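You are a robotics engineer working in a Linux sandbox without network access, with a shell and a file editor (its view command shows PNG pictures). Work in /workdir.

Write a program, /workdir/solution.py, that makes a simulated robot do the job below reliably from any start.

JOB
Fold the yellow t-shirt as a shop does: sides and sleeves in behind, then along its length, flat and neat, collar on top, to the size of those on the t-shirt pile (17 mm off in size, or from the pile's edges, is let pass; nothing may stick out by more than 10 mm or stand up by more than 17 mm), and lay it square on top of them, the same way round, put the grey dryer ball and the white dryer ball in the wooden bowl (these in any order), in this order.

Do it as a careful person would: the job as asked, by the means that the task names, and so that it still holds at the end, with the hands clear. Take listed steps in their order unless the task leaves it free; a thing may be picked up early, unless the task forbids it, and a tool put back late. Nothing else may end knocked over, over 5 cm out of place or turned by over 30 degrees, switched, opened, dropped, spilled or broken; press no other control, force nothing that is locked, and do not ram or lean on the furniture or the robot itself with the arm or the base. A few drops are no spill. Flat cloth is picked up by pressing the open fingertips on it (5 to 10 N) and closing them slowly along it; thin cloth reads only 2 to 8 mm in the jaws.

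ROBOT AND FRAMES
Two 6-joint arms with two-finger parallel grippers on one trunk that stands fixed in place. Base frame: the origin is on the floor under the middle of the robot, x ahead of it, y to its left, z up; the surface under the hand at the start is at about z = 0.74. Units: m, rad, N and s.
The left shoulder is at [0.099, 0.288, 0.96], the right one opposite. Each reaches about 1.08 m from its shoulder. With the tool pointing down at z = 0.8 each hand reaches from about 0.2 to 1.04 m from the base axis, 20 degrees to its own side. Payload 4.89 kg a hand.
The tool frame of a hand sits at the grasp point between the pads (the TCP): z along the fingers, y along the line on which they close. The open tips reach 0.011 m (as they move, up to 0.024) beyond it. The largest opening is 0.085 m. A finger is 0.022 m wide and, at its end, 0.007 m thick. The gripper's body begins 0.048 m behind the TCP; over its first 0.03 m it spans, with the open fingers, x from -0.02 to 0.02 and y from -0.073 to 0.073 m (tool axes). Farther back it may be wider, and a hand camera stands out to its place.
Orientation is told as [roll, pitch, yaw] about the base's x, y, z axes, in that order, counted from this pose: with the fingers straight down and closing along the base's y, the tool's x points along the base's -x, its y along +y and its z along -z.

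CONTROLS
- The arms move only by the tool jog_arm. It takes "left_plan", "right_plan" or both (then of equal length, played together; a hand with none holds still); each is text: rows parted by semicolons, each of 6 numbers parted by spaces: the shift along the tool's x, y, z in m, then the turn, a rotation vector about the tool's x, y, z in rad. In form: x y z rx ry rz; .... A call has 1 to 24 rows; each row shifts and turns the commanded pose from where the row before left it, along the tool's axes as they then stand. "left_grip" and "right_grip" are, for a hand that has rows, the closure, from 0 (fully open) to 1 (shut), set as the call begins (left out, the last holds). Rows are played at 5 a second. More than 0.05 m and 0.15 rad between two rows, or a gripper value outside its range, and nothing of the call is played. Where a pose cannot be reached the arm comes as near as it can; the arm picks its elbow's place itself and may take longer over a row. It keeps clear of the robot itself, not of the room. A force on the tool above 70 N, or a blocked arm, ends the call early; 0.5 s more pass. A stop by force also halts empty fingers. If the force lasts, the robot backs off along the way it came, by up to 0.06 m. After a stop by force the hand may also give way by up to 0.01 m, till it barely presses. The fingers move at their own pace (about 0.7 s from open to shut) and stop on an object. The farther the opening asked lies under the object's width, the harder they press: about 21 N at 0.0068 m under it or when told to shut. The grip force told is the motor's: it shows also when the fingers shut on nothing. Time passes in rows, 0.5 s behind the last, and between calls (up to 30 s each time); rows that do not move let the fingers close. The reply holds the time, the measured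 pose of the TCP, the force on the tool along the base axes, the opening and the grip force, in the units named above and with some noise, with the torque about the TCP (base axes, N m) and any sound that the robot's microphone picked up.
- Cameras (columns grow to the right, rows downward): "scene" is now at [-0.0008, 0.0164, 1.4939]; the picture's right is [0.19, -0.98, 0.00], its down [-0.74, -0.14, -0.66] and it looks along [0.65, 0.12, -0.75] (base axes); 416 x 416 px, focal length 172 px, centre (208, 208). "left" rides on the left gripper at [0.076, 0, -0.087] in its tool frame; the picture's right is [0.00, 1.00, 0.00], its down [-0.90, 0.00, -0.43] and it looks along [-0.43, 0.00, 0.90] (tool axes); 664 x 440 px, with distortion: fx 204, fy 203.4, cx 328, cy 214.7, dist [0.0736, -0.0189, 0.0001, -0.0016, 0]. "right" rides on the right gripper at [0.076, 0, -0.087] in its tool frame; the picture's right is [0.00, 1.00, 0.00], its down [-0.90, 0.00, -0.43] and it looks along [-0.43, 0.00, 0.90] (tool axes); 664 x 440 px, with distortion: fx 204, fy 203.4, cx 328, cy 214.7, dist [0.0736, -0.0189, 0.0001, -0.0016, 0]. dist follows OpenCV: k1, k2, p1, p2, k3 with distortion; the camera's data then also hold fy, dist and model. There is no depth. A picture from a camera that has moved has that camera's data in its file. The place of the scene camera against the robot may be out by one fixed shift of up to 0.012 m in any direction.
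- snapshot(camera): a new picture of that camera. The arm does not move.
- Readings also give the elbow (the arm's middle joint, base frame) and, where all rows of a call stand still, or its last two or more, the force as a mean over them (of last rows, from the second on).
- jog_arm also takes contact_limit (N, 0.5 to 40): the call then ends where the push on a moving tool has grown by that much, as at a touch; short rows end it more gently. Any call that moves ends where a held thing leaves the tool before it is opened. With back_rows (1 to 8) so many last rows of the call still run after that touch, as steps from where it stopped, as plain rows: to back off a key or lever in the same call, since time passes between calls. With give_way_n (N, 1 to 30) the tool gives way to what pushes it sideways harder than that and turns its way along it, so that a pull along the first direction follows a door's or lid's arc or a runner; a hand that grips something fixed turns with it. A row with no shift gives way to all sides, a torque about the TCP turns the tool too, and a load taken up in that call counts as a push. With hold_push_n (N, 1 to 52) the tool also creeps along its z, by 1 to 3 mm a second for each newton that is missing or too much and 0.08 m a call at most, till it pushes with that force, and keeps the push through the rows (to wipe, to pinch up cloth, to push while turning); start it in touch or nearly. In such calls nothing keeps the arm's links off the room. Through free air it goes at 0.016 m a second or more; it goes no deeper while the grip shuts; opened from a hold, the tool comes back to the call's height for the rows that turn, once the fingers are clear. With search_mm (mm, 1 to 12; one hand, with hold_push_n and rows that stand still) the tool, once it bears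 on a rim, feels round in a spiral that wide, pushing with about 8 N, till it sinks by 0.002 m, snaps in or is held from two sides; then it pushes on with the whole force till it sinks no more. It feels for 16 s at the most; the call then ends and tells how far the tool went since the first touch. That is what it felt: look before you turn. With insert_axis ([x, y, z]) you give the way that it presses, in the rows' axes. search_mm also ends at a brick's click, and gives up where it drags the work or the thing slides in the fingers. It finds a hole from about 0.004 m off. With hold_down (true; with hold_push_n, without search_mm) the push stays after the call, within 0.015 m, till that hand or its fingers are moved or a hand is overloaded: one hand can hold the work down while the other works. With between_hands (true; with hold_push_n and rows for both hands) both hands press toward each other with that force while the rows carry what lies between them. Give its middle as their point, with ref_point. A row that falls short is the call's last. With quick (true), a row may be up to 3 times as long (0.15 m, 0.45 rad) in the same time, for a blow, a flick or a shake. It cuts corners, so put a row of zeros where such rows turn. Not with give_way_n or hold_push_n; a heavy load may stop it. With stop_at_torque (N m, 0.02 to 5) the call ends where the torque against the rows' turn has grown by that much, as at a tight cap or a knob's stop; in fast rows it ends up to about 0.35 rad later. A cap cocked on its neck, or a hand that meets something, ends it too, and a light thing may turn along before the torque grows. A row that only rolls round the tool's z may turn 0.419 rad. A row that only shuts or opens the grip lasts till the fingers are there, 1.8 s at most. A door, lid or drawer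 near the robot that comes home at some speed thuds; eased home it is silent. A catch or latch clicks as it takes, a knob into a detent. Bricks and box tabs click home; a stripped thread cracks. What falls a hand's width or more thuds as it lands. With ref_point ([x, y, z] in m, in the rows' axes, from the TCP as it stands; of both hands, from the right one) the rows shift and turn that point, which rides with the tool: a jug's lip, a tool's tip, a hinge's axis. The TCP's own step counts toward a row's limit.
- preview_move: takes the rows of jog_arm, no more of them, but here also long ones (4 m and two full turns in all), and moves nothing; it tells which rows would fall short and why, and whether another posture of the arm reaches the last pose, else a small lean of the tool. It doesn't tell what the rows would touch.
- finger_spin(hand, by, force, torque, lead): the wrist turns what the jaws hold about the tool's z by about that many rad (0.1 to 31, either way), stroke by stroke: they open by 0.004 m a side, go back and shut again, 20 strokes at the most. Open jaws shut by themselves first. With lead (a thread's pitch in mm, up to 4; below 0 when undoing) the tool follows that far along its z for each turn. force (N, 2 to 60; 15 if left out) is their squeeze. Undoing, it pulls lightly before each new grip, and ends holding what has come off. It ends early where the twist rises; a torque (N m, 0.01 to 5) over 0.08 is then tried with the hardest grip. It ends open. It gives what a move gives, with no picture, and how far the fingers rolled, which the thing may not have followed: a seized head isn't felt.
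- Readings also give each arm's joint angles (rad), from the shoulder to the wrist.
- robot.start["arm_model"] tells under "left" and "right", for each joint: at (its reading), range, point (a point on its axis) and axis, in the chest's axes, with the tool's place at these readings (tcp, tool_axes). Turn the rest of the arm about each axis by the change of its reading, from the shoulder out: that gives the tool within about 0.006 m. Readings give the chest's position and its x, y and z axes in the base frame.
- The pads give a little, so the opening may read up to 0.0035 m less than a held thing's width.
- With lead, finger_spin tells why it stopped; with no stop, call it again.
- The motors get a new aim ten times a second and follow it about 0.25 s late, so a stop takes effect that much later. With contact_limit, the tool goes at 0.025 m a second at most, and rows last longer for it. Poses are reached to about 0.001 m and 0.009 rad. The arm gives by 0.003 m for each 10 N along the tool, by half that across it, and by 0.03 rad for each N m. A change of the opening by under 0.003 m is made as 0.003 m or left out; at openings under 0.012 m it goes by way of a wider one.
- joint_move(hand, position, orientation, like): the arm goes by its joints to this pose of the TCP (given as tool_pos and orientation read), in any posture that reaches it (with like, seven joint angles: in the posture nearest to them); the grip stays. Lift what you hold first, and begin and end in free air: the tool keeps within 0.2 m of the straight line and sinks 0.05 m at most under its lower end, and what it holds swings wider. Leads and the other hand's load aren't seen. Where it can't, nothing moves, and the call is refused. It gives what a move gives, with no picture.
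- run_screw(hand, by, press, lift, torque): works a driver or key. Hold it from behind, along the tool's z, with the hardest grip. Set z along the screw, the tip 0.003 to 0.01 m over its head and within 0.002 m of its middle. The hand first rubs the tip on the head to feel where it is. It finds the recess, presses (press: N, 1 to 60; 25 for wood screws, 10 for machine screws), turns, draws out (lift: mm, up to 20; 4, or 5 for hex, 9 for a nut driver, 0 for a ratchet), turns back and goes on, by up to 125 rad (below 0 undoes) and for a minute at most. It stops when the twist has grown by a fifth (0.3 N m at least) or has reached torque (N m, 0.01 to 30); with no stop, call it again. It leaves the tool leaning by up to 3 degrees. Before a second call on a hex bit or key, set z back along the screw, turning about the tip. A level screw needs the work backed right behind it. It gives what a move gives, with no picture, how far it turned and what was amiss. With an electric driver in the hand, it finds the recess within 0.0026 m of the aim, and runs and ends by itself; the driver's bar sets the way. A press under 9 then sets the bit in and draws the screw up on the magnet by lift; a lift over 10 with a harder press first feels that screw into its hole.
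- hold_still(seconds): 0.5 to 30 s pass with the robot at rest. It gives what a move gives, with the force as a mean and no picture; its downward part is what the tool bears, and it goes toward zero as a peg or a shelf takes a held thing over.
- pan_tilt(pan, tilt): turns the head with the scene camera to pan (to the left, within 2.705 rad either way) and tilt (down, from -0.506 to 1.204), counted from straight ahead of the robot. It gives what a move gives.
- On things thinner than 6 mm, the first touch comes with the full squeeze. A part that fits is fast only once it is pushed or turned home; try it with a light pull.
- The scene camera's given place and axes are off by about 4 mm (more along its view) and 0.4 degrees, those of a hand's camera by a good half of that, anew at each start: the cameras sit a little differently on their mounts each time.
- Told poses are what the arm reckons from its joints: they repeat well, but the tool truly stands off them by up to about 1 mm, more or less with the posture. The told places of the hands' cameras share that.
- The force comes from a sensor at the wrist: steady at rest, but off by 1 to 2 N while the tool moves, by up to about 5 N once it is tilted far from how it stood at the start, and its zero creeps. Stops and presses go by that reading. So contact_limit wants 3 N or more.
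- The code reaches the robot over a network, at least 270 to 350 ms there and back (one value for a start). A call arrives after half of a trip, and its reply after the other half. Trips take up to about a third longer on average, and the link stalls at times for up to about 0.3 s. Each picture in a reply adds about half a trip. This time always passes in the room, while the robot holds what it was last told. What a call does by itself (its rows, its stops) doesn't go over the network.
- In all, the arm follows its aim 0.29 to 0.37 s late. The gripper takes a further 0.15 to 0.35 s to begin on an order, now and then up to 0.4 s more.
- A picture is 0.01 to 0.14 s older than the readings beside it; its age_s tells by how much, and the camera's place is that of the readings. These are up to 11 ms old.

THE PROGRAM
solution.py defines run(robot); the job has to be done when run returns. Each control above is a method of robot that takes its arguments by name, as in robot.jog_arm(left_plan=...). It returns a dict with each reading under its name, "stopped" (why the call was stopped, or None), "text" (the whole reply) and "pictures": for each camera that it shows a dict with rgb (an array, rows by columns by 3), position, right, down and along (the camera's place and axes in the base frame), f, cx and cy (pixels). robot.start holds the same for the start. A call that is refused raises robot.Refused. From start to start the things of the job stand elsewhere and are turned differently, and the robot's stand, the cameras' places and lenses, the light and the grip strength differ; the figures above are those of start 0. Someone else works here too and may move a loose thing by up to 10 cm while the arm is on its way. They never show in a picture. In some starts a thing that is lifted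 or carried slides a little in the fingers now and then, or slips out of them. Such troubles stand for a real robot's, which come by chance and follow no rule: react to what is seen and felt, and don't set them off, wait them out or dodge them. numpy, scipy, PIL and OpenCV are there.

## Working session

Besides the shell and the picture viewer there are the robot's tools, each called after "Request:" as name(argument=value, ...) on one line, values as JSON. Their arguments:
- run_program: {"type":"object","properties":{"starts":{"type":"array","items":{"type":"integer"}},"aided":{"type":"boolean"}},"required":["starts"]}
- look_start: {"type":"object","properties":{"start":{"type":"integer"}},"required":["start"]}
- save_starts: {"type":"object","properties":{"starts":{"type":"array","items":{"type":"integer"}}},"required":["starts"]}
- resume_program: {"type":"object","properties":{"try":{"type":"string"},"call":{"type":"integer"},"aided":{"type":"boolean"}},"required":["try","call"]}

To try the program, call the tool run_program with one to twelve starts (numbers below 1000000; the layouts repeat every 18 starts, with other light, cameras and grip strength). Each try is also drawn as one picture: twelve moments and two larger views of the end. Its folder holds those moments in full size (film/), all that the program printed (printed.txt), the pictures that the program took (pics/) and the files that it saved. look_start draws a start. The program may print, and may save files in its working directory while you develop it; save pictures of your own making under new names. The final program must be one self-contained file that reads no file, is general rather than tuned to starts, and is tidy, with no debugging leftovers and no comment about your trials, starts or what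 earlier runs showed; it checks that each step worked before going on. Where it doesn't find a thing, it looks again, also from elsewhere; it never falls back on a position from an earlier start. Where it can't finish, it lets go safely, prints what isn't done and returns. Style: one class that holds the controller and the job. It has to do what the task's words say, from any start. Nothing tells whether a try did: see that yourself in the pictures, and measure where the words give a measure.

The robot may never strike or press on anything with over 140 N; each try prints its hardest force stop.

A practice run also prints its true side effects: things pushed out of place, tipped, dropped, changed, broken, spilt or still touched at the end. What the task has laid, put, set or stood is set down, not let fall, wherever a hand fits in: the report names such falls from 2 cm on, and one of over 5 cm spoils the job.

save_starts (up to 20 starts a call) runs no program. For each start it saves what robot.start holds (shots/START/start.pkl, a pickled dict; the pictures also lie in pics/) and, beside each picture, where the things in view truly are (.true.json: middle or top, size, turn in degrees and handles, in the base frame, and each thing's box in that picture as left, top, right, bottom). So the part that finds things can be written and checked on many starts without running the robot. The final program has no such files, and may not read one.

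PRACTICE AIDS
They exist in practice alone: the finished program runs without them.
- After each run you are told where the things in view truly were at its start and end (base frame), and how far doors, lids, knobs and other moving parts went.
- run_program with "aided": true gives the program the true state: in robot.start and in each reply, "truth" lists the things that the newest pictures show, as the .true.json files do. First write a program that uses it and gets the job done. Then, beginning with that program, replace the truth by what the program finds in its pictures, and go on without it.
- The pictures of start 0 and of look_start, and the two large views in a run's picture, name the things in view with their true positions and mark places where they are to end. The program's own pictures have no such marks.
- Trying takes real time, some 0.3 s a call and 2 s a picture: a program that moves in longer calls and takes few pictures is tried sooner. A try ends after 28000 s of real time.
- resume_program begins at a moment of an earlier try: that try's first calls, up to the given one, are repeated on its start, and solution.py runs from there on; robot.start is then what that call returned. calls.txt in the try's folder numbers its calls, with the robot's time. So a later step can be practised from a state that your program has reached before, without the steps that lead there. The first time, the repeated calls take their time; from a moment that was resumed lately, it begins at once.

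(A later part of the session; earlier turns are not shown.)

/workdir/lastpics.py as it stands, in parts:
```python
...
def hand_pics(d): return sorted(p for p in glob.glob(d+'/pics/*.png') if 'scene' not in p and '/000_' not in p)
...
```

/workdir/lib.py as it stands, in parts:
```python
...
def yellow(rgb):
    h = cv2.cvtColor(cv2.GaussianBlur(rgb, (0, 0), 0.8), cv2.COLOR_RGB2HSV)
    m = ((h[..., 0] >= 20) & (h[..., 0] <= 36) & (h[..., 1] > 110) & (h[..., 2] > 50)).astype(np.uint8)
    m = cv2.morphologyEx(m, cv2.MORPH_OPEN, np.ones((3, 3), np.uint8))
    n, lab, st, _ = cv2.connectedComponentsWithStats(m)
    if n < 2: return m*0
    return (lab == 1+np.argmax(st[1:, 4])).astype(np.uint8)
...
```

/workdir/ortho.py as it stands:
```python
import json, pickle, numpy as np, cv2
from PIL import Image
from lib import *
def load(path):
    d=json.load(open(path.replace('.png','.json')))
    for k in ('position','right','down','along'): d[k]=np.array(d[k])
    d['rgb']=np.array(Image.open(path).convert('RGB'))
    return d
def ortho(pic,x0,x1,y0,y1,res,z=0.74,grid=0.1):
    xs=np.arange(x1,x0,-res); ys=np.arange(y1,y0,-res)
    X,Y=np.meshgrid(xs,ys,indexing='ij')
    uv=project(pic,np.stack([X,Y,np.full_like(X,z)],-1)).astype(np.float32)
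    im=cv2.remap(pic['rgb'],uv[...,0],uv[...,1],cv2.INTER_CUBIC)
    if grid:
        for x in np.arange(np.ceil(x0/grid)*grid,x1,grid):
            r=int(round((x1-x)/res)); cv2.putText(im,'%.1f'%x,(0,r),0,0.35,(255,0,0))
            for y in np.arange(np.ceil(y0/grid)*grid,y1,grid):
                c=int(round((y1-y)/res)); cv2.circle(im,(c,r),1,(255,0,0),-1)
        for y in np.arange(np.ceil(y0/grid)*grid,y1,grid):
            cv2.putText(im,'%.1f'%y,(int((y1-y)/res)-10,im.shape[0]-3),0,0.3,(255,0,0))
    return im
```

```bash
cd /workdir; for s in 0 18 12 30 16 34 15 33 11 17 6 4; do echo "== $s"; grep -E "^(layout|fit|HALT|push|Trace|\[-?[0-9.]+, )" runs/011_start$s/log.txt | cut -c1-200; done; cat stages.py lastpics.py
```

```text
== 0
layout 0 hem [0.33 0.02] {'side': False, 'lobe': 0.008, 'pulls': 2, 'hem': 'v', 'spread': True, 'shake': True, 'tilt': 0.7, 'gather': 0.04, 'short': 0.015, 'tilt3': 0.55, 'drag3': 0.03, 'out': 0.2, 'g
fit 0.31 hem 0.00 neck 0.00 top [0.97 0.  ] area 0.036 print 0 [0.013 0.228]
fit 0.40 hem 0.19 neck 0.00 top [0. 0.] area 0.054 print 0 [0.191 0.232]
fit 0.36 hem 0.00 neck 0.91 top [0.3  0.46] area 0.052 print 0 [0.062 0.06 ]
fit 0.38 hem 0.70 neck 0.00 top [0. 0.] area 0.046 print 0 [0.233 0.297]
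fit 0.70 hem 0.00 neck 1.00 top [0.04 1.  ] area 0.082 print 0 [0.056 0.007]
fit 0.89 hem 1.00 neck 0.00 top [0.63 0.43] area 0.107 print 0 [0.062 0.063]
fit 1.20 hem 1.00 neck 1.00 top [0.54 0.41] area 0.139 print 0 [0.056 0.053]
HALT the shirt could not be spread flat
[-0.1, -1.2, 1.6]
== 18
layout 0 hem [0.33 0.02] {'side': True, 'lobe': 0.02, 'pulls': 2, 'hem': 'u', 'spread': True, 'shake': False, 'tilt': 0.7, 'gather': 0.04, 'short': 0.015, 'tilt3': 0.25, 'drag3': 0.03, 'out': 0.2, 'ga
fit 0.31 hem 0.00 neck 0.00 top [0.98 0.  ] area 0.037 print 0 [0.013 0.226]
fit 0.36 hem 0.17 neck 0.00 top [0. 0.] area 0.053 print 0 [0.193 0.237]
fit 0.42 hem 0.00 neck 0.77 top [0.75 0.  ] area 0.057 print 0 [0.027 0.136]
fit 0.41 hem 0.00 neck 0.00 top [0.   0.19] area 0.059 print 1 [0.289 0.102]
fit 0.82 hem 1.00 neck 0.00 top [0.4  0.51] area 0.101 print 0 [0.074 0.064]
fit 1.13 hem 1.00 neck 1.00 top [0.47 0.31] area 0.134 print 0 [0.056 0.057]
fit 1.10 hem 1.00 neck 1.00 top [0.37 0.36] area 0.133 print 0 [0.055 0.058]
HALT the shirt could not be spread flat
== 12
layout 12 hem [0.32 0.04] {'side': True, 'lobe': 0.02, 'pulls': 2, 'hem': 'v', 'spread': True, 'shake': False, 'tilt': 0.35, 'gather': 0.04, 'short': 0.015, 'tilt3': 0.55, 'drag3': 0.03, 'out': 0.4, '
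fit 0.31 hem 0.00 neck 0.00 top [0.98 0.  ] area 0.037 print 0 [0.012 0.228]
fit 0.36 hem 0.23 neck 0.00 top [0. 0.] area 0.045 print 0 [0.237 0.269]
fit 0.41 hem 0.74 neck 0.00 top [0. 0.] area 0.057 print 0 [0.206 0.29 ]
fit 0.44 hem 0.00 neck 0.79 top [0.56 0.81] area 0.058 print 0 [0.032 0.018]
fit 0.59 hem 1.00 neck 0.00 top [0.2 0. ] area 0.068 print 0 [0.072 0.252]
fit 0.41 hem 0.00 neck 0.88 top [0.41 0.86] area 0.066 print 0 [0.031 0.018]
fit 0.73 hem 0.00 neck 1.00 top [0.25 1.  ] area 0.086 print 0 [0.088 0.006]
HALT the shirt could not be spread flat
== 30
layout 12 hem [0.32 0.04] {'side': False, 'lobe': 0.008, 'pulls': 0, 'hem': 'u', 'spread': False, 'shake': True, 'tilt': 0.35, 'gather': 0.04, 'short': 0.015, 'tilt3': 0.25, 'drag3': 0.03, 'out': 0.4,
fit 0.33 hem 0.00 neck 0.00 top [0.99 0.  ] area 0.037 print 0 [0.013 0.229]
fit 0.33 hem 0.40 neck 0.00 top [0. 0.] area 0.046 print 0 [0.231 0.256]
fit 0.37 hem 0.00 neck 1.00 top [0.26 0.32] area 0.053 print 0 [0.075 0.072]
fit 0.38 hem 0.00 neck 0.00 top [0.3 0. ] area 0.045 print 0 [0.069 0.305]
fit 0.88 hem 1.00 neck 0.00 top [0.38 0.58] area 0.108 print 0 [0.048 0.058]
fit 1.19 hem 1.00 neck 1.00 top [0.48 0.45] area 0.138 print 0 [0.054 0.055]
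fit 1.18 hem 1.00 neck 1.00 top [0.45 0.45] area 0.137 print 0 [0.052 0.056]
HALT the shirt could not be spread flat
== 16
layout 16 hem [0.38 0.02] {'side': False, 'lobe': 0.02, 'pulls': 2, 'hem': 'v', 'spread': True, 'shake': False, 'tilt': 0.7, 'gather': 0.03, 'short': 0.012, 'tilt3': 0.55, 'drag3': 0.03, 'out': 0.2, '
fit 0.31 hem 0.00 neck 0.00 top [0.98 0.  ] area 0.037 print 0 [0.012 0.228]
fit 0.36 hem 0.23 neck 0.00 top [0. 0.] area 0.055 print 0 [0.169 0.215]
fit 0.41 hem 0.00 neck 0.76 top [0.89 0.04] area 0.059 print 0 [0.013 0.118]
fit 0.35 hem 0.00 neck 0.00 top [0.  0.2] area 0.049 print 0 [0.24  0.091]
fit 0.59 hem 0.68 neck 0.00 top [0.  0.4] area 0.072 print 0 [0.254 0.052]
fit 0.40 hem 0.00 neck 0.71 top [0.92 0.13] area 0.070 print 0 [0.015 0.068]
fit 0.44 hem 0.00 neck 0.79 top [0.15 0.21] area 0.070 print 1 [0.084 0.093]
HALT the shirt could not be spread flat
[-0.6, -1.7, 1.4]
== 34
layout 16 hem [0.38 0.02] {'side': True, 'lobe': 0.02, 'pulls': 2, 'hem': 'u', 'spread': True, 'shake': False, 'tilt': 0.7, 'gather': 0.03, 'short': 0.012, 'tilt3': 0.25, 'drag3': 0.03, 'out': 0.2, 'g
fit 0.33 hem 0.00 neck 0.00 top [0.99 0.  ] area 0.036 print 0 [0.013 0.229]
fit 0.37 hem 0.30 neck 0.00 top [0. 0.] area 0.050 print 0 [0.189 0.232]
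fit 0.45 hem 0.55 neck 0.00 top [0.31 0.14] area 0.065 print 0 [0.08  0.133]
fit 0.34 hem 0.00 neck 0.17 top [0.   0.18] area 0.055 print 0 [0.203 0.098]
fit 0.98 hem 1.00 neck 0.00 top [0.63 0.64] area 0.104 print 0 [0.059 0.063]
fit 1.13 hem 1.00 neck 1.00 top [0.29 0.41] area 0.134 print 0 [0.05  0.056]
fit 1.08 hem 1.00 neck 1.00 top [0.24 0.41] area 0.131 print 0 [0.056 0.054]
HALT the shirt could not be spread flat
== 15
layout 15 hem [3.20000000e-01 2.77555756e-16] {'side': False, 'lobe': 0.008, 'pulls': 0, 'hem': 'v', 'spread': True, 'shake': True, 'tilt': 0.35, 'gather': 0.03, 'short': 0.012, 'tilt3': 0.55, 'drag3'
fit 0.31 hem 0.00 neck 0.00 top [0.97 0.  ] area 0.036 print 0 [0.013 0.229]
fit 0.39 hem 0.47 neck 0.00 top [0. 0.] area 0.048 print 0 [0.21  0.249]
fit 0.35 hem 0.00 neck 0.00 top [0.   0.12] area 0.053 print 0 [0.286 0.099]
fit 0.38 hem 0.00 neck 1.00 top [0.11 0.55] area 0.055 print 0 [0.064 0.026]
fit 0.63 hem 0.00 neck 0.97 top [0.26 1.  ] area 0.087 print 0 [0.075 0.011]
fit 1.03 hem 1.00 neck 0.00 top [0.7 0.8] area 0.113 print 0 [0.05  0.037]
fit 1.13 hem 1.00 neck 1.00 top [0.49 0.49] area 0.136 print 0 [0.054 0.054]
HALT the shirt could not be spread flat
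== 33
layout 15 hem [3.20000000e-01 2.77555756e-16] {'side': True, 'lobe': 0.02, 'pulls': 2, 'hem': 'u', 'spread': False, 'shake': False, 'tilt': 0.35, 'gather': 0.03, 'short': 0.012, 'tilt3': 0.25, 'drag3'
fit 0.33 hem 0.00 neck 0.00 top [0.99 0.  ] area 0.036 print 0 [0.013 0.23 ]
fit 0.37 hem 0.53 neck 0.00 top [0. 0.] area 0.049 print 0 [0.219 0.25 ]
fit 0.41 hem 0.00 neck 1.00 top [0.34 0.66] area 0.058 print 0 [0.055 0.022]
fit 0.35 hem 0.00 neck 0.32 top [0.29 0.71] area 0.059 print 0 [0.04  0.026]
fit 0.86 hem 0.00 neck 1.00 top [0.43 1.  ] area 0.100 print 1 [0.031 0.006]
fit 0.38 hem 0.00 neck 0.00 top [0.29 0.  ] area 0.038 print 0 [0.076 0.282]
fit 0.38 hem 0.00 neck 0.15 top [0.2 0. ] area 0.063 print 0 [0.1   0.208]
HALT the shirt could not be spread flat
== 11
layout 11 hem [4.30000000e-01 2.77555756e-16] {'side': False, 'lobe': 0.02, 'pulls': 2, 'hem': 'v', 'spread': True, 'shake': True, 'tilt': 0.7, 'gather': 0.04, 'short': 0.015, 'tilt3': 0.55, 'drag3': 
fit 0.33 hem 0.00 neck 0.00 top [0.99 0.  ] area 0.037 print 0 [0.013 0.228]
fit 0.38 hem 0.49 neck 0.00 top [0. 0.] area 0.049 print 0 [0.234 0.255]
fit 0.42 hem 0.28 neck 0.00 top [0.   0.07] area 0.050 print 0 [0.285 0.155]
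fit 0.37 hem 0.00 neck 0.71 top [0.13 0.91] area 0.062 print 1 [0.083 0.013]
fit 0.88 hem 1.00 neck 0.00 top [0.52 0.62] area 0.105 print 0 [0.076 0.053]
fit 1.16 hem 0.98 neck 1.00 top [0.44 0.54] area 0.140 print 0 [0.054 0.043]
fit 1.19 hem 1.00 neck 1.00 top [0.4 0.7] area 0.139 print 0 [0.057 0.027]
HALT the shirt could not be spread flat
== 17
layout 17 hem [5.70000000e-01 2.77555756e-16] {'side': False, 'lobe': 0.008, 'pulls': 0, 'hem': 'u', 'spread': True, 'shake': False, 'tilt': 0.7, 'gather': 0.04, 'short': 0.015, 'tilt3': 0.25, 'drag3'
fit 0.33 hem 0.00 neck 0.00 top [0.99 0.  ] area 0.038 print 0 [0.012 0.23 ]
fit 0.30 hem 0.00 neck 0.94 top [0.11 0.44] area 0.056 print 0 [0.154 0.044]
fit 0.67 hem 0.00 neck 0.11 top [0.43 1.  ] area 0.096 print 0 [0.041 0.011]
fit 0.91 hem 1.00 neck 0.00 top [0.76 0.43] area 0.104 print 0 [0.045 0.074]
fit 1.18 hem 1.00 neck 1.00 top [0.51 0.42] area 0.137 print 0 [0.05  0.055]
fit 1.13 hem 1.00 neck 1.00 top [0.47 0.43] area 0.130 print 0 [0.051 0.05 ]
fit 1.10 hem 1.00 neck 1.00 top [0.41 0.42] area 0.129 print 0 [0.046 0.051]
HALT the shirt could not be spread flat
== 6
layout 6 hem [ 0.34 -0.02] {'side': False, 'lobe': 0.02, 'pulls': 2, 'hem': 'v', 'spread': True, 'shake': False, 'tilt': 0.35, 'gather': 0.04, 'short': 0.015, 'tilt3': 0.55, 'drag3': 0.03, 'out': 0.4,
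fit 0.32 hem 0.00 neck 0.00 top [0.98 0.  ] area 0.036 print 0 [0.013 0.231]
fit 0.41 hem 0.15 neck 0.00 top [0.18 0.  ] area 0.072 print 0 [0.145 0.205]
fit 0.60 hem 0.00 neck 0.46 top [0.58 1.  ] area 0.088 print 0 [0.031 0.004]
fit 0.85 hem 1.00 neck 0.00 top [0.73 0.3 ] area 0.098 print 0 [0.055 0.086]
fit 1.07 hem 0.94 neck 1.00 top [0.37 0.27] area 0.136 print 0 [0.059 0.065]
fit 1.01 hem 0.77 neck 1.00 top [0.49 0.26] area 0.134 print 0 [0.048 0.064]
fit 0.93 hem 0.45 neck 1.00 top [0.47 0.29] area 0.132 print 1 [0.047 0.061]
HALT the shirt could not be spread flat
== 4
layout 4 hem [4.30000000e-01 2.77555756e-16] {'side': False, 'lobe': 0.02, 'pulls': 2, 'hem': 'u', 'spread': False, 'shake': False, 'tilt': 0.35, 'gather': 0.04, 'short': 0.015, 'tilt3': 0.25, 'drag3'
fit 0.33 hem 0.00 neck 0.00 top [0.99 0.  ] area 0.037 print 0 [0.013 0.23 ]
fit 0.44 hem 0.00 neck 1.00 top [0.13 0.58] area 0.059 print 0 [0.1   0.028]
fit 0.75 hem 0.00 neck 0.71 top [0.55 1.  ] area 0.101 print 0 [0.041 0.008]
fit 0.92 hem 1.00 neck 0.00 top [0.78 0.46] area 0.106 print 0 [0.041 0.067]
fit 1.16 hem 1.00 neck 1.00 top [0.34 0.31] area 0.140 print 0 [0.062 0.06 ]
fit 1.16 hem 1.00 neck 1.00 top [0.3  0.35] area 0.140 print 0 [0.061 0.061]
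fit 1.15 hem 1.00 neck 1.00 top [0.29 0.33] area 0.139 print 0 [0.061 0.059]
HALT the shirt could not be spread flat
import sys
from lastpics import *
run=sys.argv[1]; ks=eval(sys.argv[2]); D=dirs(run)
if len(sys.argv)>3: D=[f'runs/{run}_start{s}' for s in eval(sys.argv[3])]
res=float(sys.argv[4]) if len(sys.argv)>4 else 0.0022
ims=[];L=[]
for d in D:
    H=hand_pics(d)
    for k in ks:
        ims.append(crop(H[k],0.29,res) if k<len(H) else np.zeros((10,10,3),np.uint8)); L.append(d[14:]+' #%d'%k)
mont(ims,'v/a.png',cols=len(ks)*max(1,6//len(ks)),labels=L)
import sys,glob,re
from ortho import *; from mont import mont
def dirs(run): return sorted(glob.glob(f'runs/{run}_*'),key=lambda d:int(re.findall(r'\d+',d)[-1]))
def hand_pics(d): return sorted(p for p in glob.glob(d+'/pics/*.png') if 'scene' not in p and '/000_' not in p)
def crop(path,half=0.3,res=0.0015):
    pic=load(path); m=yellow(pic['rgb'])
    if m.sum()<10: return np.zeros((int(2*half/res),)*2+(3,),np.uint8)
    v,u=np.nonzero(m); P=on_plane(pic,np.c_[u,v][::7],0.745); c=(P.max(0)+P.min(0))/2
    return ortho(pic,c[0]-half,c[0]+half,c[1]-half,c[1]+half,res,0.745)
if __name__=='__main__':
    k=int(sys.argv[2]); D=dirs(sys.argv[1])
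    mont([crop(hand_pics(d)[k]) for d in D],'v/a.png',cols=4,labels=[d[5:] for d in D])
```

```bash
cd /workdir; python3 stages.py 011 '[0,1,2,3,4,5,6]' '[0,18,12,30,16,34]' 0.0024; cp v/a.png v/b.png; python3 stages.py 011 '[0,1,2,3,4,5,6]' '[15,33,11,17,6,4]' 0.0024
```

```text
(no output)
```

View /workdir/v/b.png

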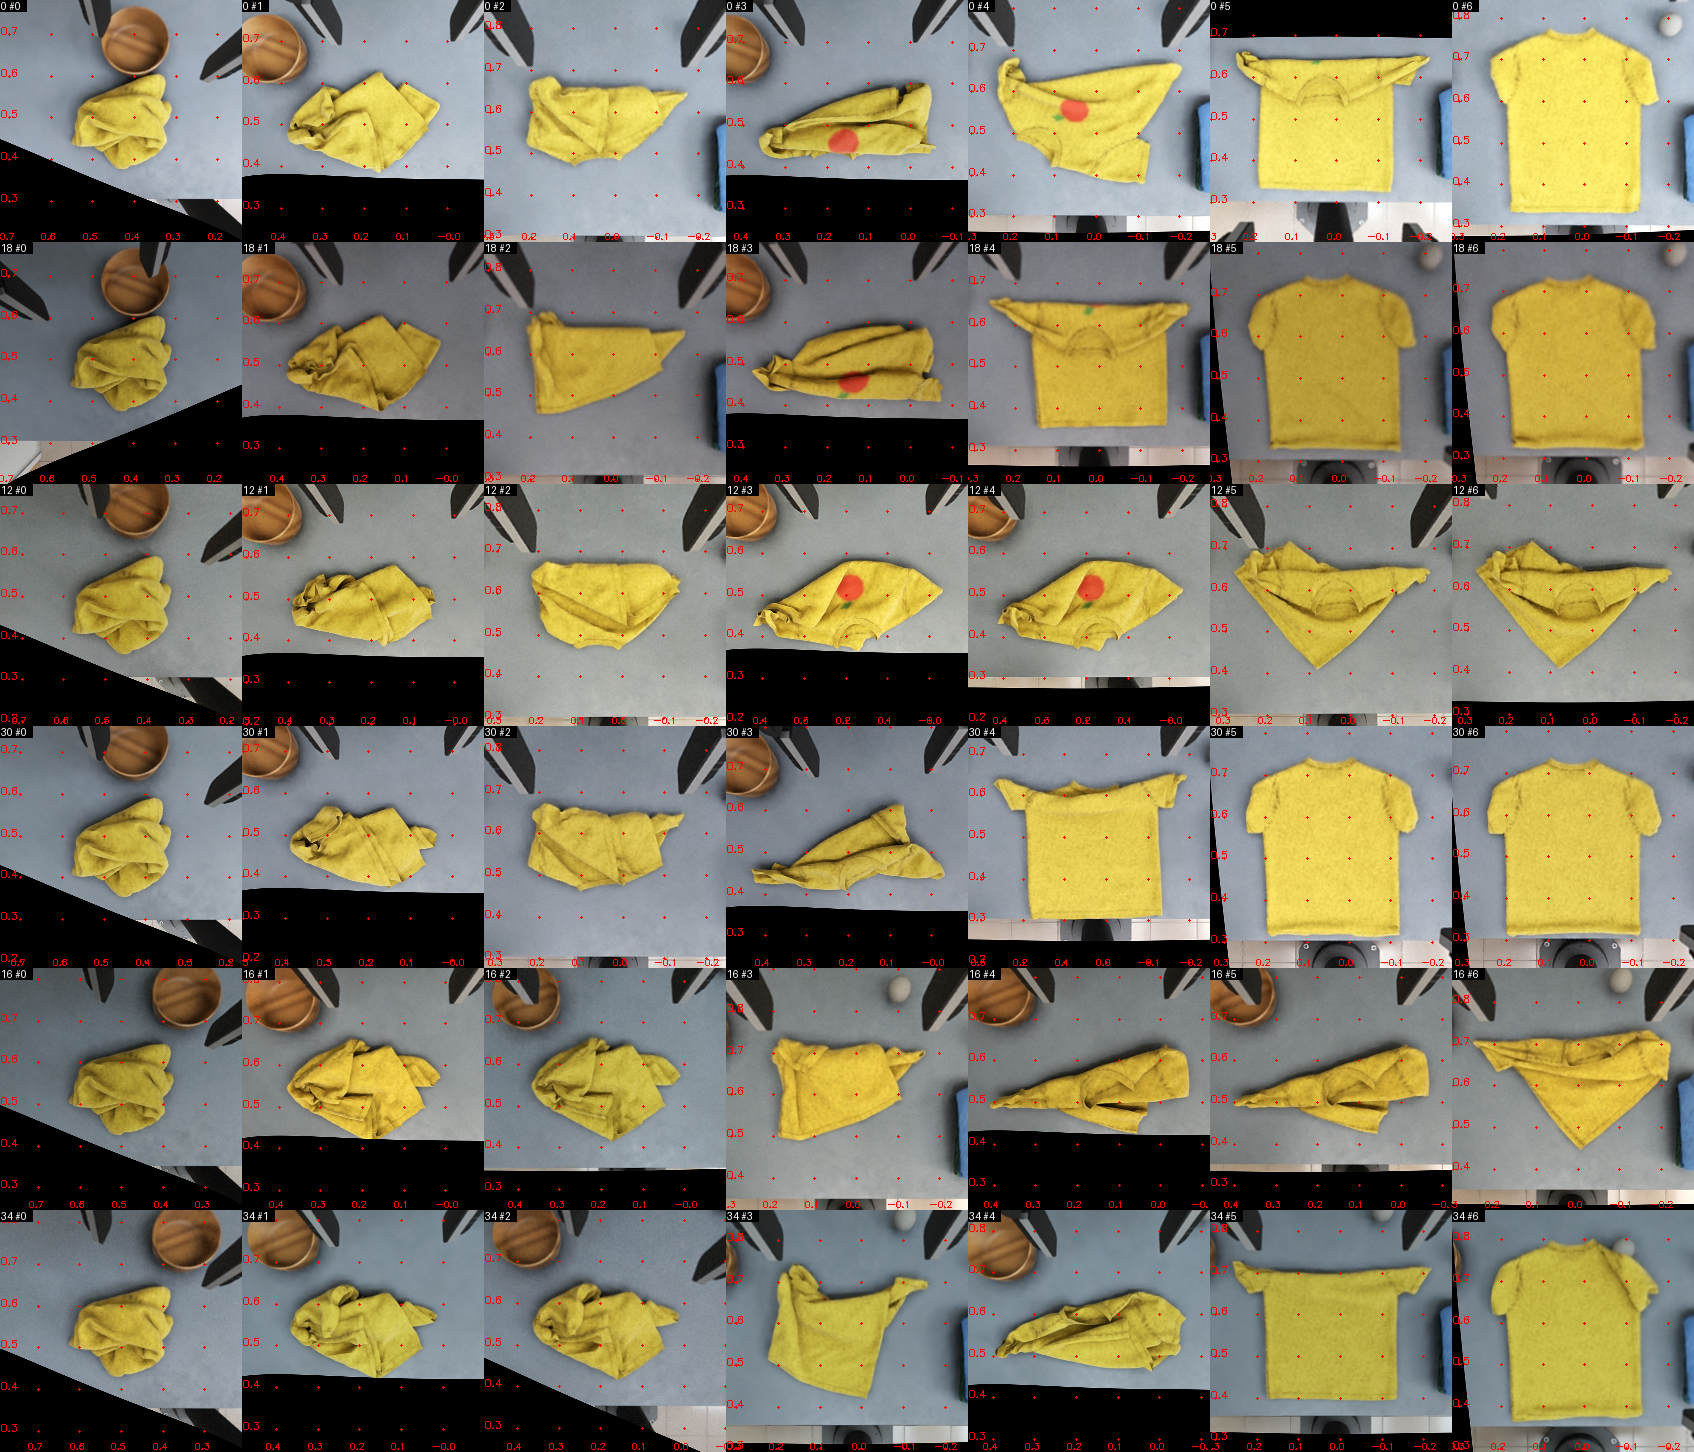

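View /workdir/v/a.png

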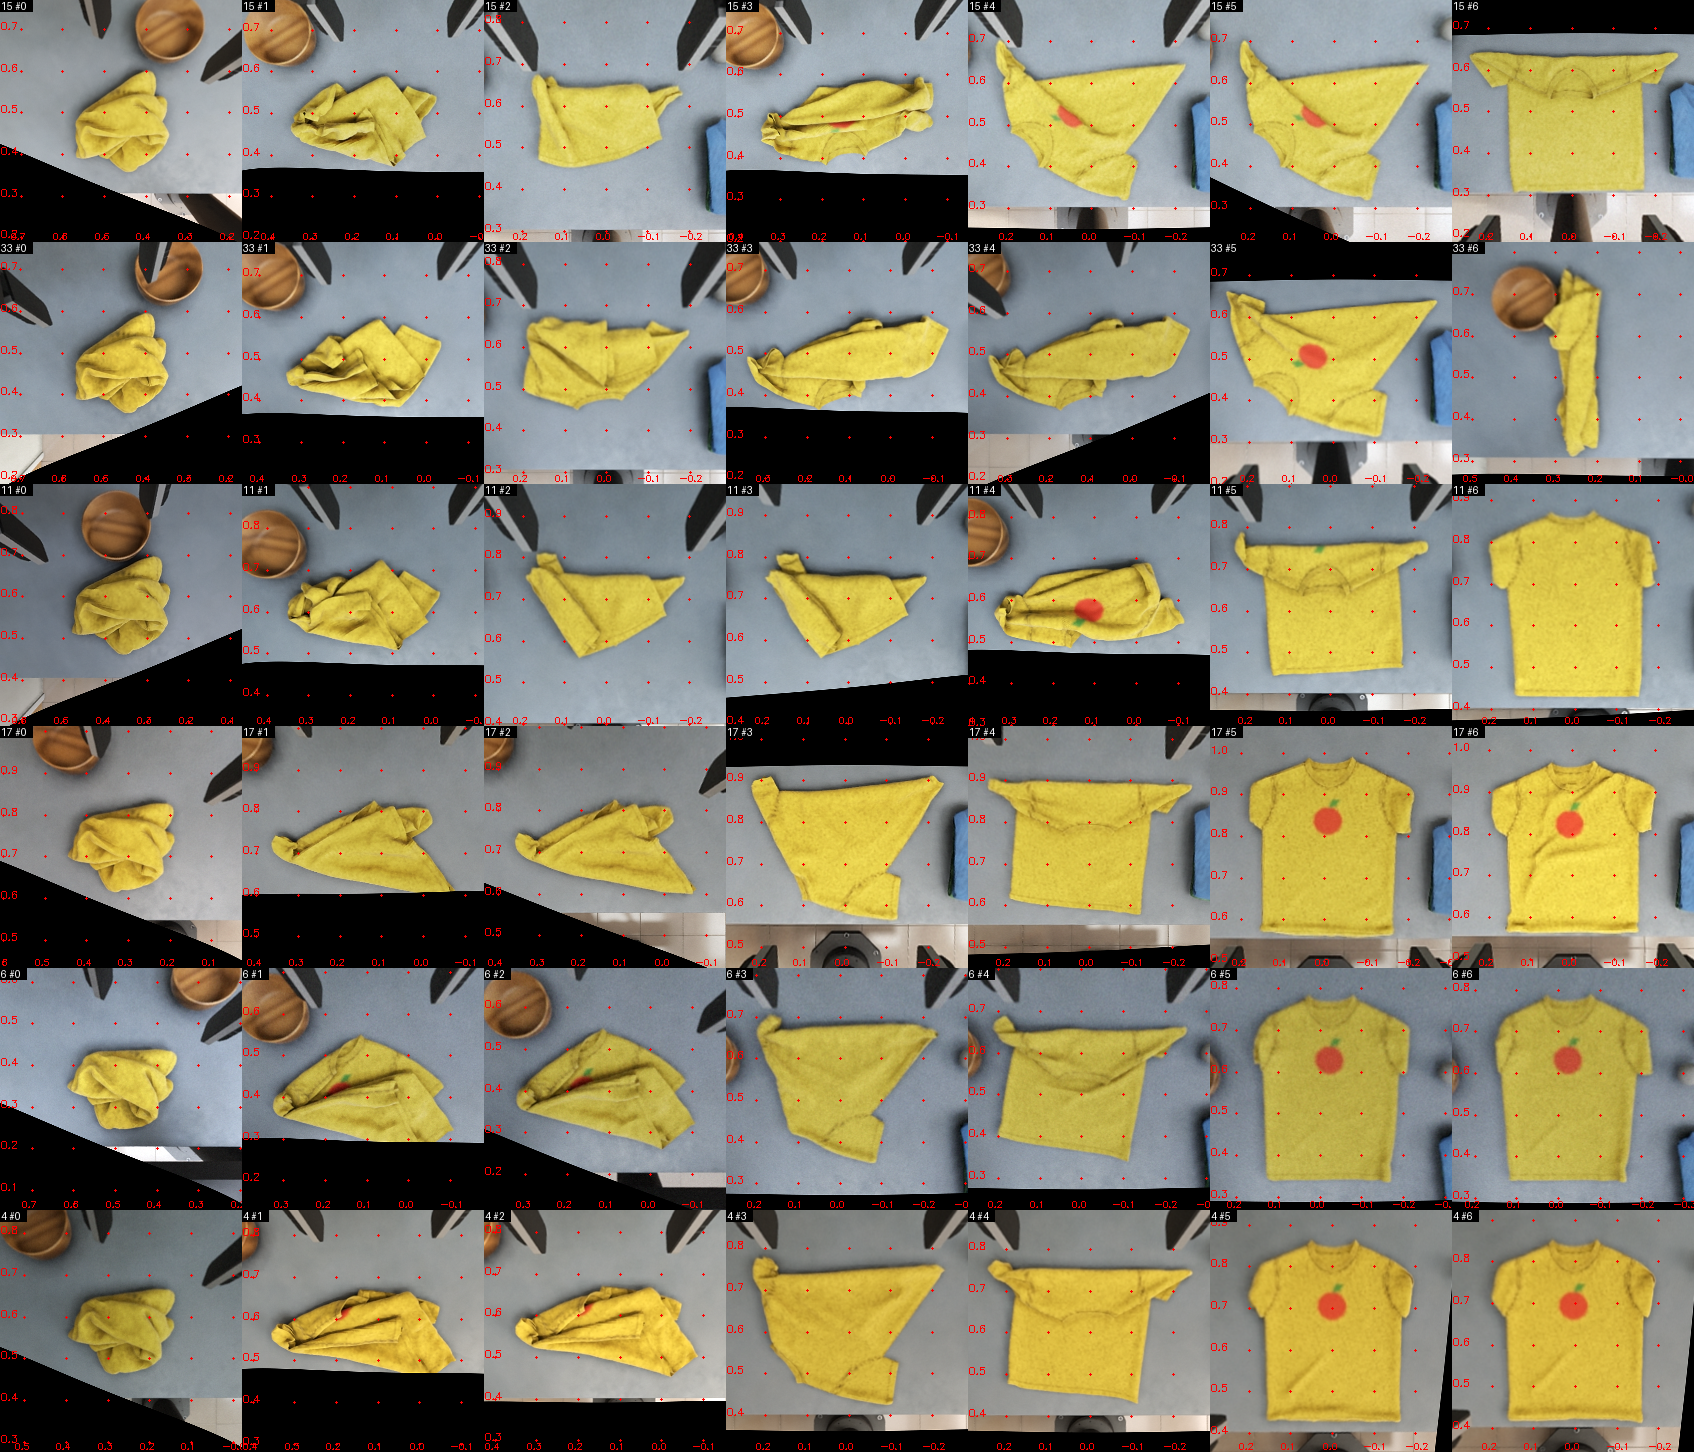

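```bash
cd /workdir; for r in 010_start30 011_start30 011_start0 011_start4 011_start6; do echo == $r; head -16 runs/$r/log.txt | cut -c1-210; done; grep -n -B3 -A3 "blocked" runs/011_start33/log.txt | cut -c1-260; grep -n -B3 -A2 "short by" runs/011_start12/log.txt | cut -c1-400
```

```text
== 010_start30
 [2] t 1.4  | [0.5066, 0.4496, 0.9993] F[0.1, -0.2, 0.1] w0.0852 | [0.5571, -0.0578, 1.0829] F[0.5, -0.1, -0.1] w0.0852
    left ([[0.496, 0.446, 0.741], [0.452, 0.497, 0.741], [0.424, 0.528, 0.745], [0.555, 0.389, 0.741]], [0.456, 0.562, 0.741], 0.24, 0.813)
feasible True
touch [13] t 4.0  | [0.5722, 0.3817, 0.7651] F[0.0, 0.0, 5.2] w0.0404 | [0.5569, -0.058, 1.0831] F[0.3, 0.2, -0.4] w0.0852
shut [155] t 10.3  | [0.5713, 0.3811, 0.767] F[-1.4, -0.2, 7.4] w0.0064 | [0.5568, -0.058, 1.0831] F[0.2, -0.1, -0.2] w0.0852
hang [248] t 14.2  | [0.4393, -0.0902, 1.2] F[-0.2, -0.1, -0.3] w0.006 | [0.4897, -0.42, 1.0503] F[0.6, -0.3, -0.8] w0.0852
laid [321] t 18.6  | [0.4392, 0.3797, 0.7905] F[0.0, -0.6, 0.1] w0.0048 | [0.4604, -0.0501, 0.9991] F[0.8, 0.1, -0.4] w0.0852
    right ([[0.485, 0.109, 0.765], [0.314, -0.026, 0.748], [0.385, 0.002, 0.741], [0.417, 0.379, 0.765]], [0.477, 0.212, 0.756], 0.37, 0.79)
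feasible True
touch [389] t 21.6  | [0.4394, 0.3797, 0.7903] F[-0.1, -0.4, 0.1] w0.0048 | [0.3194, -0.0038, 0.7643] F[-0.8, -1.8, 8.1] w0.0404
shut [431] t 23.7  | [0.4394, 0.3797, 0.7903] F[0.0, -0.1, 0.1] w0.0048 | [0.3196, -0.0027, 0.7664] F[-0.1, 0.7, 7.4] w0.0028
up [487] t 26.9  | [0.3094, 0.2364, 1.1003] F[0.1, -0.4, -0.4] w0.0048 | [0.3107, -0.1763, 1.0995] F[0.3, 1.2, -1.1] w0.0024
down [542] t 29.8  | [0.6496, 0.2366, 0.7751] F[0.0, -0.6, 0.2] w0.0052 | [0.6501, -0.1761, 0.7749] F[0.1, 0.7, -0.1] w0.0028
free [589] t 32.5  | [0.6495, 0.2365, 0.895] F[0.3, -0.2, -0.2] w0.03 | [0.6504, -0.1765, 0.8943] F[0.6, 0.3, -1.1] w0.0296
view [595] t 35.0  | [0.4893, 0.4505, 1.0201] F[0.4, -0.3, 0.2] w0.0852 | [0.5721, 0.03, 1.0924] F[0.4, 0.3, -0.6] w0.0852
    right ([[0.528, -0.001, 0.741], [0.665, -0.198, 0.749], [0.355, -0.075, 0.751], [0.63, 0.236, 0.75]], [0.433, 0.159, 0.742], 0.64, 0.775)
== 011_start30
layout 12 hem [0.32 0.04] {'side': False, 'lobe': 0.008, 'pulls': 0, 'hem': 'u', 'spread': False, 'shake': True, 'tilt': 0.35, 'gather': 0.04, 'short': 0.015, 'tilt3': 0.25, 'drag3': 0.03, 'out': 0.4, 'gather3'
[2] t 1.5 n3 o0.085  |l [0.532, 0.424, 0.952, -0.393, 0.104, -0.06] F0.1 w0.0852 |r [0.477, -0.15, 0.99, 0.0, 0.0, 0.0] F-0.1 w0.0852
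  PIC left top 0.813 own [[0.496, 0.446, 0.741], [0.452, 0.497, 0.741], [0.424, 0.528, 0.745], [0.555, 0.389, 0.741]] neck [0.456, 0.562, 0.741] corners [[0.591, 0.378, 0.747], [0.491, 0.563, 0.748], [0.361, 0.
       folded blue t-shirt [0.456, -0.371, 0.771] -90.0
       folded green t-shirt [0.455, -0.38, 0.75] -93.0
fit 0.33 hem 0.00 neck 0.00 top [0.99 0.  ] area 0.037 print 0 [0.013 0.229]
[17] t 5.0 n9 o0.040  |l [0.513, 0.65, 0.99, 0.0, 0.0, 0.0] F0.2 w0.04 |r [0.513, 0.363, 0.76, -1.482, 0.0, 0.0] F-0.3 w0.0396
[40] t 6.7 n4 o0.040  |r [0.513, 0.363, 0.74, -1.482, 0.0, 0.0] F7.8 w0.04
[74] t 8.4 n4 o0.000  |r [0.513, 0.363, 0.74, -1.482, 0.0, 0.0] F8.2 w0.0056
[159] t 12.7 n17 o0.000  |r [0.525, -0.117, 1.175, -1.482, 0.0, 0.0] F-0.8 w0.0044
[223] t 16.9 n16 o0.000  |r [0.47, 0.34, 0.755, -1.482, 0.0, 0.0] F3.0 w0.0044
[254] t 19.2 n7 o0.035  |r [0.468, 0.36, 0.855, -1.482, 0.0, 0.0] F-0.7 w0.0356
[258] t 21.4 n6 o0.085  |l [0.496, 0.624, 0.99, 0.0, 0.0, 0.0] F0.4 w0.0852 |r [0.576, 0.159, 0.951, 0.0, 0.104, 0.06] F-0.3 w0.0852
  PIC right top 0.8 own [[0.547, 0.242, 0.756], [0.423, 0.069, 0.742], [0.506, 0.044, 0.744], [0.55, 0.254, 0.79]] neck [0.446, 0.19, 0.743] corners [[0.562, 0.3, 0.765], [0.46, 0.374, 0.756], [0.383, 0.125, 0.
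fit 0.33 hem 0.40 neck 0.00 top [0. 0.] area 0.046 print 0 [0.231 0.256]
[278] t 24.8 n9 o0.040  |l [0.476, 0.367, 0.76, 1.485, 0.0, 0.0] F0.2 w0.04 |r [0.493, 0.058, 0.76, -1.261, 0.0, 0.0] F-0.3 w0.0404
== 011_start0
layout 0 hem [0.33 0.02] {'side': False, 'lobe': 0.008, 'pulls': 2, 'hem': 'v', 'spread': True, 'shake': True, 'tilt': 0.7, 'gather': 0.04, 'short': 0.015, 'tilt3': 0.55, 'drag3': 0.03, 'out': 0.2, 'gather3': 0
[3] t 2.4 n3 o0.085  |l [0.549, 0.394, 0.952, -0.393, 0.104, -0.06] F0.6 w0.0851 |r [0.498, -0.15, 0.99, 0.0, 0.0, 0.0] F-0.2 w0.0851
  PIC left top 0.813 own [[0.513, 0.415, 0.741], [0.472, 0.468, 0.741], [0.446, 0.502, 0.745], [0.568, 0.355, 0.741]] neck [0.48, 0.534, 0.741] corners [[0.603, 0.341, 0.747], [0.515, 0.532, 0.748], [0.379, 0.4
       folded blue t-shirt [0.473, -0.317, 0.771] -90.0
       folded green t-shirt [0.472, -0.326, 0.75] -93.0
fit 0.31 hem 0.00 neck 0.00 top [0.97 0.  ] area 0.036 print 0 [0.013 0.228]
[19] t 6.0 n9 o0.040  |l [0.526, 0.65, 0.99, 0.0, 0.0, 0.0] F0.2 w0.0395 |r [0.526, 0.335, 0.76, -1.543, 0.0, 0.0] F0.5 w0.0403
[44] t 7.8 n4 o0.040  |r [0.526, 0.335, 0.74, -1.543, 0.0, 0.0] F7.2 w0.0412
[92] t 9.6 n4 o0.000  |r [0.526, 0.335, 0.74, -1.543, 0.0, 0.0] F7.7 w0.0053
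[182] t 14.0 n17 o0.000  |r [0.535, -0.137, 1.175, -1.543, 0.0, 0.0] F-0.6 w0.0048
[244] t 18.2 n16 o0.000  |r [0.48, 0.32, 0.755, -1.543, 0.0, 0.0] F2.0 w0.0048
[294] t 20.6 n7 o0.035  |r [0.478, 0.34, 0.855, -1.543, 0.0, 0.0] F0.0 w0.0347
[304] t 23.7 n6 o0.085  |l [0.506, 0.604, 0.99, 0.0, 0.0, 0.0] F0.2 w0.0851 |r [0.587, 0.139, 0.951, 0.0, 0.104, 0.06] F0.0 w0.0851
  PIC right top 0.794 own [[0.532, 0.193, 0.769], [0.487, 0.051, 0.75], [0.538, 0.023, 0.747], [0.54, 0.264, 0.779]] neck [0.462, 0.19, 0.75] corners [[0.588, 0.292, 0.761], [0.463, 0.363, 0.765], [0.387, 0.164
fit 0.40 hem 0.19 neck 0.00 top [0. 0.] area 0.054 print 0 [0.191 0.232]
[327] t 27.3 n9 o0.040  |l [0.48, 0.363, 0.76, 1.535, 0.0, 0.0] F0.4 w0.04 |r [0.542, 0.042, 0.76, -1.398, 0.0, 0.0] F0.0 w0.04
== 011_start4
layout 4 hem [4.30000000e-01 2.77555756e-16] {'side': False, 'lobe': 0.02, 'pulls': 2, 'hem': 'u', 'spread': False, 'shake': False, 'tilt': 0.35, 'gather': 0.04, 'short': 0.015, 'tilt3': 0.25, 'drag3': 0.03, 'o
[2] t 1.6 n3 o0.085  |l [0.628, 0.229, 0.952, -0.393, 0.104, -0.06] F-0.2 w0.0851 |r [0.595, -0.245, 0.99, 0.0, 0.0, 0.0] F0.1 w0.0851
  PIC left top 0.813 own [[0.591, 0.246, 0.741], [0.565, 0.308, 0.741], [0.548, 0.346, 0.745], [0.63, 0.173, 0.741]] neck [0.589, 0.369, 0.741] corners [[0.66, 0.151, 0.747], [0.622, 0.359, 0.748], [0.468, 0.30
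       folded blue t-shirt [0.574, -0.441, 0.771] -94.0
       folded green t-shirt [0.572, -0.454, 0.75] -97.0
fit 0.33 hem 0.00 neck 0.00 top [0.99 0.  ] area 0.037 print 0 [0.013 0.23 ]
[16] t 4.4 n6 o0.040  |l [0.644, 0.16, 0.76, -0.96, 0.0, 0.0] F-0.2 w0.04 |r [0.6, -0.34, 0.99, 0.0, 0.0, 0.0] F0.2 w0.0395
[52] t 6.3 n4 o0.040  |l [0.644, 0.16, 0.74, -0.96, 0.0, 0.0] F7.1 w0.0403
[90] t 8.1 n4 o0.000  |l [0.644, 0.16, 0.74, -0.96, 0.0, 0.0] F9.9 w0.0039
[167] t 12.3 n16 o0.000  |l [0.635, -0.157, 1.175, -0.96, -0.125, 0.217] F-0.8 w0.0039
[239] t 16.3 n15 o0.000  |l [0.58, 0.3, 0.755, -0.96, 0.0, 0.0] F0.5 w0.0039
[289] t 18.8 n7 o0.035  |l [0.578, 0.32, 0.855, -0.96, 0.0, 0.0] F-0.7 w0.0347
[302] t 20.9 n5 o0.085  |l [0.6, 0.584, 0.99, 0.0, 0.0, 0.0] F-0.4 w0.0848 |r [0.686, 0.119, 0.951, 0.0, 0.104, 0.06] F-0.2 w0.0851
  PIC right top 0.788 own [[0.555, 0.059, 0.764], [0.506, -0.083, 0.746], [0.636, -0.035, 0.741], [0.566, 0.319, 0.749]] neck [0.655, 0.156, 0.761] corners [[0.594, 0.314, 0.778], [0.556, 0.336, 0.76], [0.464, 
[307] t 23.0 n2 o0.085  |l [0.575, 0.644, 0.99, 0.0, 0.0, 0.0] F-0.2 w0.0848 |r [0.629, 0.137, 0.994, 0.0, 0.12, 0.0] F-0.4 w0.0851
  PIC right top 0.788 own [[0.555, 0.059, 0.764], [0.506, -0.083, 0.746], [0.636, -0.035, 0.741], [0.566, 0.319, 0.749]] neck [0.655, 0.156, 0.761] corners [[0.594, 0.314, 0.778], [0.556, 0.336, 0.76], [0.464, 
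== 011_start6
layout 6 hem [ 0.34 -0.02] {'side': False, 'lobe': 0.02, 'pulls': 2, 'hem': 'v', 'spread': True, 'shake': False, 'tilt': 0.35, 'gather': 0.04, 'short': 0.015, 'tilt3': 0.55, 'drag3': 0.03, 'out': 0.4, 'gather3'
[2] t 1.7 n4 o0.085  |l [0.408, 0.45, 0.952, -0.393, 0.104, -0.06] F-0.2 w0.0851 |r [0.45, -0.15, 0.99, 0.0, 0.0, 0.0] F-0.1 w0.0851
  PIC left top 0.813 own [[0.37, 0.465, 0.741], [0.351, 0.529, 0.741], [0.338, 0.569, 0.745], [0.401, 0.389, 0.741]] neck [0.381, 0.587, 0.741] corners [[0.429, 0.364, 0.747], [0.413, 0.574, 0.748], [0.254, 0.5
       folded blue t-shirt [0.358, -0.367, 0.771] -86.0
       folded green t-shirt [0.36, -0.373, 0.75] -89.0
fit 0.32 hem 0.00 neck 0.00 top [0.98 0.  ] area 0.036 print 0 [0.013 0.231]
[19] t 5.3 n9 o0.040  |l [0.45, 0.65, 0.99, 0.0, 0.0, 0.0] F0.0 w0.04 |r [0.412, 0.375, 0.76, -1.059, 0.0, 0.0] F0.5 w0.0396
[49] t 7.1 n4 o0.040  |r [0.412, 0.375, 0.74, -1.059, 0.0, 0.0] F7.2 w0.04
[82] t 8.9 n4 o0.000  |r [0.412, 0.375, 0.74, -1.059, 0.0, 0.0] F6.8 w0.0059
[169] t 13.4 n17 o0.000  |r [0.455, -0.177, 1.175, -1.059, 0.0, 0.0] F-0.8 w0.0048
[255] t 17.7 n17 o0.000  |r [0.4, 0.28, 0.755, -1.059, 0.0, 0.0] F0.4 w0.0048
[301] t 20.0 n7 o0.035  |r [0.398, 0.3, 0.855, -1.059, 0.0, 0.0] F0.2 w0.0348
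[315] t 22.6 n4 o0.085  |l [0.45, 0.564, 0.99, 0.0, 0.0, 0.0] F0.4 w0.0851 |r [0.508, 0.101, 0.952, 0.0, 0.104, 0.06] F0.1 w0.0851
  PIC right top 0.788 own [[0.421, 0.044, 0.768], [0.325, -0.101, 0.745], [0.436, -0.072, 0.744], [0.392, 0.292, 0.748]] neck [0.516, 0.16, 0.757] corners [[0.551, 0.119, 0.742], [0.378, 0.311, 0.759], [0.267, 
[319] t 25.0 n3 o0.085  |l [0.45, 0.611, 0.99, 0.0, 0.0, 0.0] F0.2 w0.0851 |r [0.505, 0.068, 1.021, -0.393, 0.217, -0.125] F-0.5 w0.0851
  PIC right top 0.788 own [[0.421, 0.044, 0.768], [0.325, -0.101, 0.745], [0.436, -0.072, 0.744], [0.392, 0.292, 0.748]] neck [0.516, 0.16, 0.757] corners [[0.551, 0.119, 0.742], [0.378, 0.311, 0.759], [0.267, 
48-[952] t 97.1 n4 o0.040  |l [0.355, 0.002, 0.74, -0.711, 0.0, 0.0] F8.5 w0.0403 |r [0.628, -0.228, 0.74, 2.017, 0.0, 0.0] F5.0 w0.0403
49-[969] t 99.0 n4 o0.000  |l [0.355, 0.002, 0.74, -0.711, 0.0, 0.0] F7.4 w0.0043 |r [0.628, -0.228, 0.739, 2.017, 0.0, 0.0] F8.8 w0.0043
50-[1014] t 103.9 n19 o0.000  |l [0.689, 0.282, 1.125, -3.029, -0.0, -0.544] F0.7 w0.0036 |r [0.348, 0.244, 1.125, -0.301, -0.0, -0.196] F-0.9 w0.0043
51:[1020] t 104.9 n19 o0.000 stopped in row 1 (left hand): the arm was blocked (arm near the other  |l [0.689, 0.282, 1.124, -3.018, -0.0, -0.516] F0.9 w0.0036 |r [0.346, 0.243, 1.123, -0.297, 0.002, -0.196] F-0.9 w0.0043 left hand out of reach, approached as 
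52-[1047] t 107.9 n10 o0.040  |l [0.689, 0.282, 0.77, -3.018, -0.0, -0.516] F1.5 w0.0403 |r [0.346, 0.243, 0.77, -0.297, 0.002, -0.196] F-0.1 w0.0403
53-[1064] t 110.0 n5 o0.040  |l [0.689, 0.282, 0.88, -3.018, -0.0, -0.516] F0.6 w0.0403 |r [0.346, 0.243, 0.88, -0.297, 0.002, -0.196] F-0.7 w0.0403
54-[1070] t 113.0 n10 o0.085  |l [0.58, 0.485, 0.99, 0.0, 0.0, 0.0] F-0.2 w0.0852 |r [0.604, 0.002, 1.194, 0.0, 0.12, 0.0] F-0.4 w0.0847
69-[1312] t 135.7 n9 o0.040  |l [0.393, 0.057, 0.76, -0.8, 0.0, 0.0] F0.3 w0.0404 |r [0.627, -0.18, 0.76, 1.496, 0.0, 0.0] F0.7 w0.04
70-[1323] t 137.9 n4 o0.040  |l [0.393, 0.057, 0.74, -0.8, 0.0, 0.0] F11.0 w0.04 |r [0.627, -0.18, 0.74, 1.496, 0.0, 0.0] F4.8 w0.0404
71-[1340] t 139.6 n4 o0.000  |l [0.393, 0.057, 0.741, -0.8, 0.0, 0.0] F8.9 w0.0048 |r [0.627, -0.18, 0.739, 1.496, 0.0, 0.0] F6.5 w0.0036
72:[1379] t 144.1 n19 o0.000  |l [0.678, 0.322, 1.123, -3.014, 0.117, -0.561] F0.5 w0.004 |r [0.361, 0.273, 1.124, -0.691, -0.084, -0.146] F-1.0 w0.0032 right hand out of reach, approached as far as the arm can: row 18 (row 18: the arm would meet the other arm; short by 0.008 m and 0.07 rad)
73:[1391] t 145.3 n10 o0.000  |l [0.678, 0.322, 1.079, -3.012, 0.116, -0.563] F0.7 w0.004 |r [0.362, 0.273, 1.123, -0.69, -0.087, -0.146] F-0.8 w0.0032 right hand out of reach, approached as far as the arm can: row 1 (row 1: the arm would meet the other arm; short by 0.043 m and 0.0 rad)
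74:[1417] t 146.9 n10 o0.040  |l [0.678, 0.322, 1.045, -3.014, 0.115, -0.563] F0.7 w0.04 |r [0.362, 0.273, 1.121, -0.69, -0.086, -0.145] F-0.4 w0.0404 left hand out of reach, approached as far as the arm can: row 1 (row 1: the arm would meet the other arm; short by 0.005 m and 0.0 rad) right hand out of reach, approached as far as the arm can: row 1 (row 1: the arm would meet the other arm; short 
75:[1425] t 147.9 n8 o0.040 stopped in row 1 (left hand): the arm was blocked (arm near the other  |l [0.678, 0.322, 1.045, -3.014, 0.115, -0.563] F0.1 w0.04 |r [0.362, 0.273, 1.121, -0.69, -0.086, -0.145] F-0.5 w0.0404 left hand out of reach, approached as far as the arm can: row 1 (row 1: the arm would meet the other arm; short by 0.019 m and 0.0 rad) right hand out of reach, approached as far a
76-HALT the shirt could not be spread flat
```

```bash
cd /workdir; python3 stages.py 010 '[0,1,2]' '[30,12,16,34]' 0.0018; cat > hue.py <<'E'
from lastpics import *
import cv2
for d,k in (('011_start4',5),('011_start6',5),('011_start17',5),('011_start0',4),('011_start15',4),('011_start33',5)):
    im=load(hand_pics('runs/'+d)[k])['rgb']; h=cv2.cvtColor(im,cv2.COLOR_RGB2HSV)
    m=(im[...,0]>1.8*im[...,1].astype(float))&(im[...,0]>140)
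    y=yellow(im)>0
    print(d,m.sum(),np.percentile(h[m],[10,50,90],axis=0).tolist(),'yellow',np.median(h[y],0), np.median(im[m],0), np.median(im[y],0))
E
python3 hue.py
```

```text
011_start4 503 [[5.0, 199.0, 212.0], [5.0, 201.0, 219.0], [10.0, 204.0, 221.0]] yellow [ 24. 181. 213.] [219.  78.  47.] [213. 182.  62.]
011_start6 918 [[4.0, 184.0, 158.7], [12.0, 195.0, 171.0], [13.0, 208.0, 189.0]] yellow [ 26. 158. 186.] [171.  85.  38.] [186. 171.  71.]
011_start17 553 [[5.0, 193.0, 206.0], [6.0, 196.0, 213.0], [10.0, 200.0, 216.0]] yellow [ 25. 175. 209.] [213.  80.  49.] [209. 186.  66.]
011_start0 666 [[5.0, 169.0, 186.0], [5.0, 180.0, 236.0], [13.0, 206.0, 247.0]] yellow [ 26. 154. 234.] [236.  104.   69.5] [234. 216.  93.]
011_start15 322 [[5.0, 169.0, 201.0], [6.0, 175.0, 229.0], [11.0, 191.0, 234.0]] yellow [ 27. 150. 225.] [229. 105.  72.] [225. 211.  93.]
011_start33 825 [[4.0, 180.0, 221.0], [5.0, 187.0, 227.0], [9.0, 192.0, 234.0]] yellow [ 26. 163. 221.] [227.  92.  61.] [221. 201.  80.]
```

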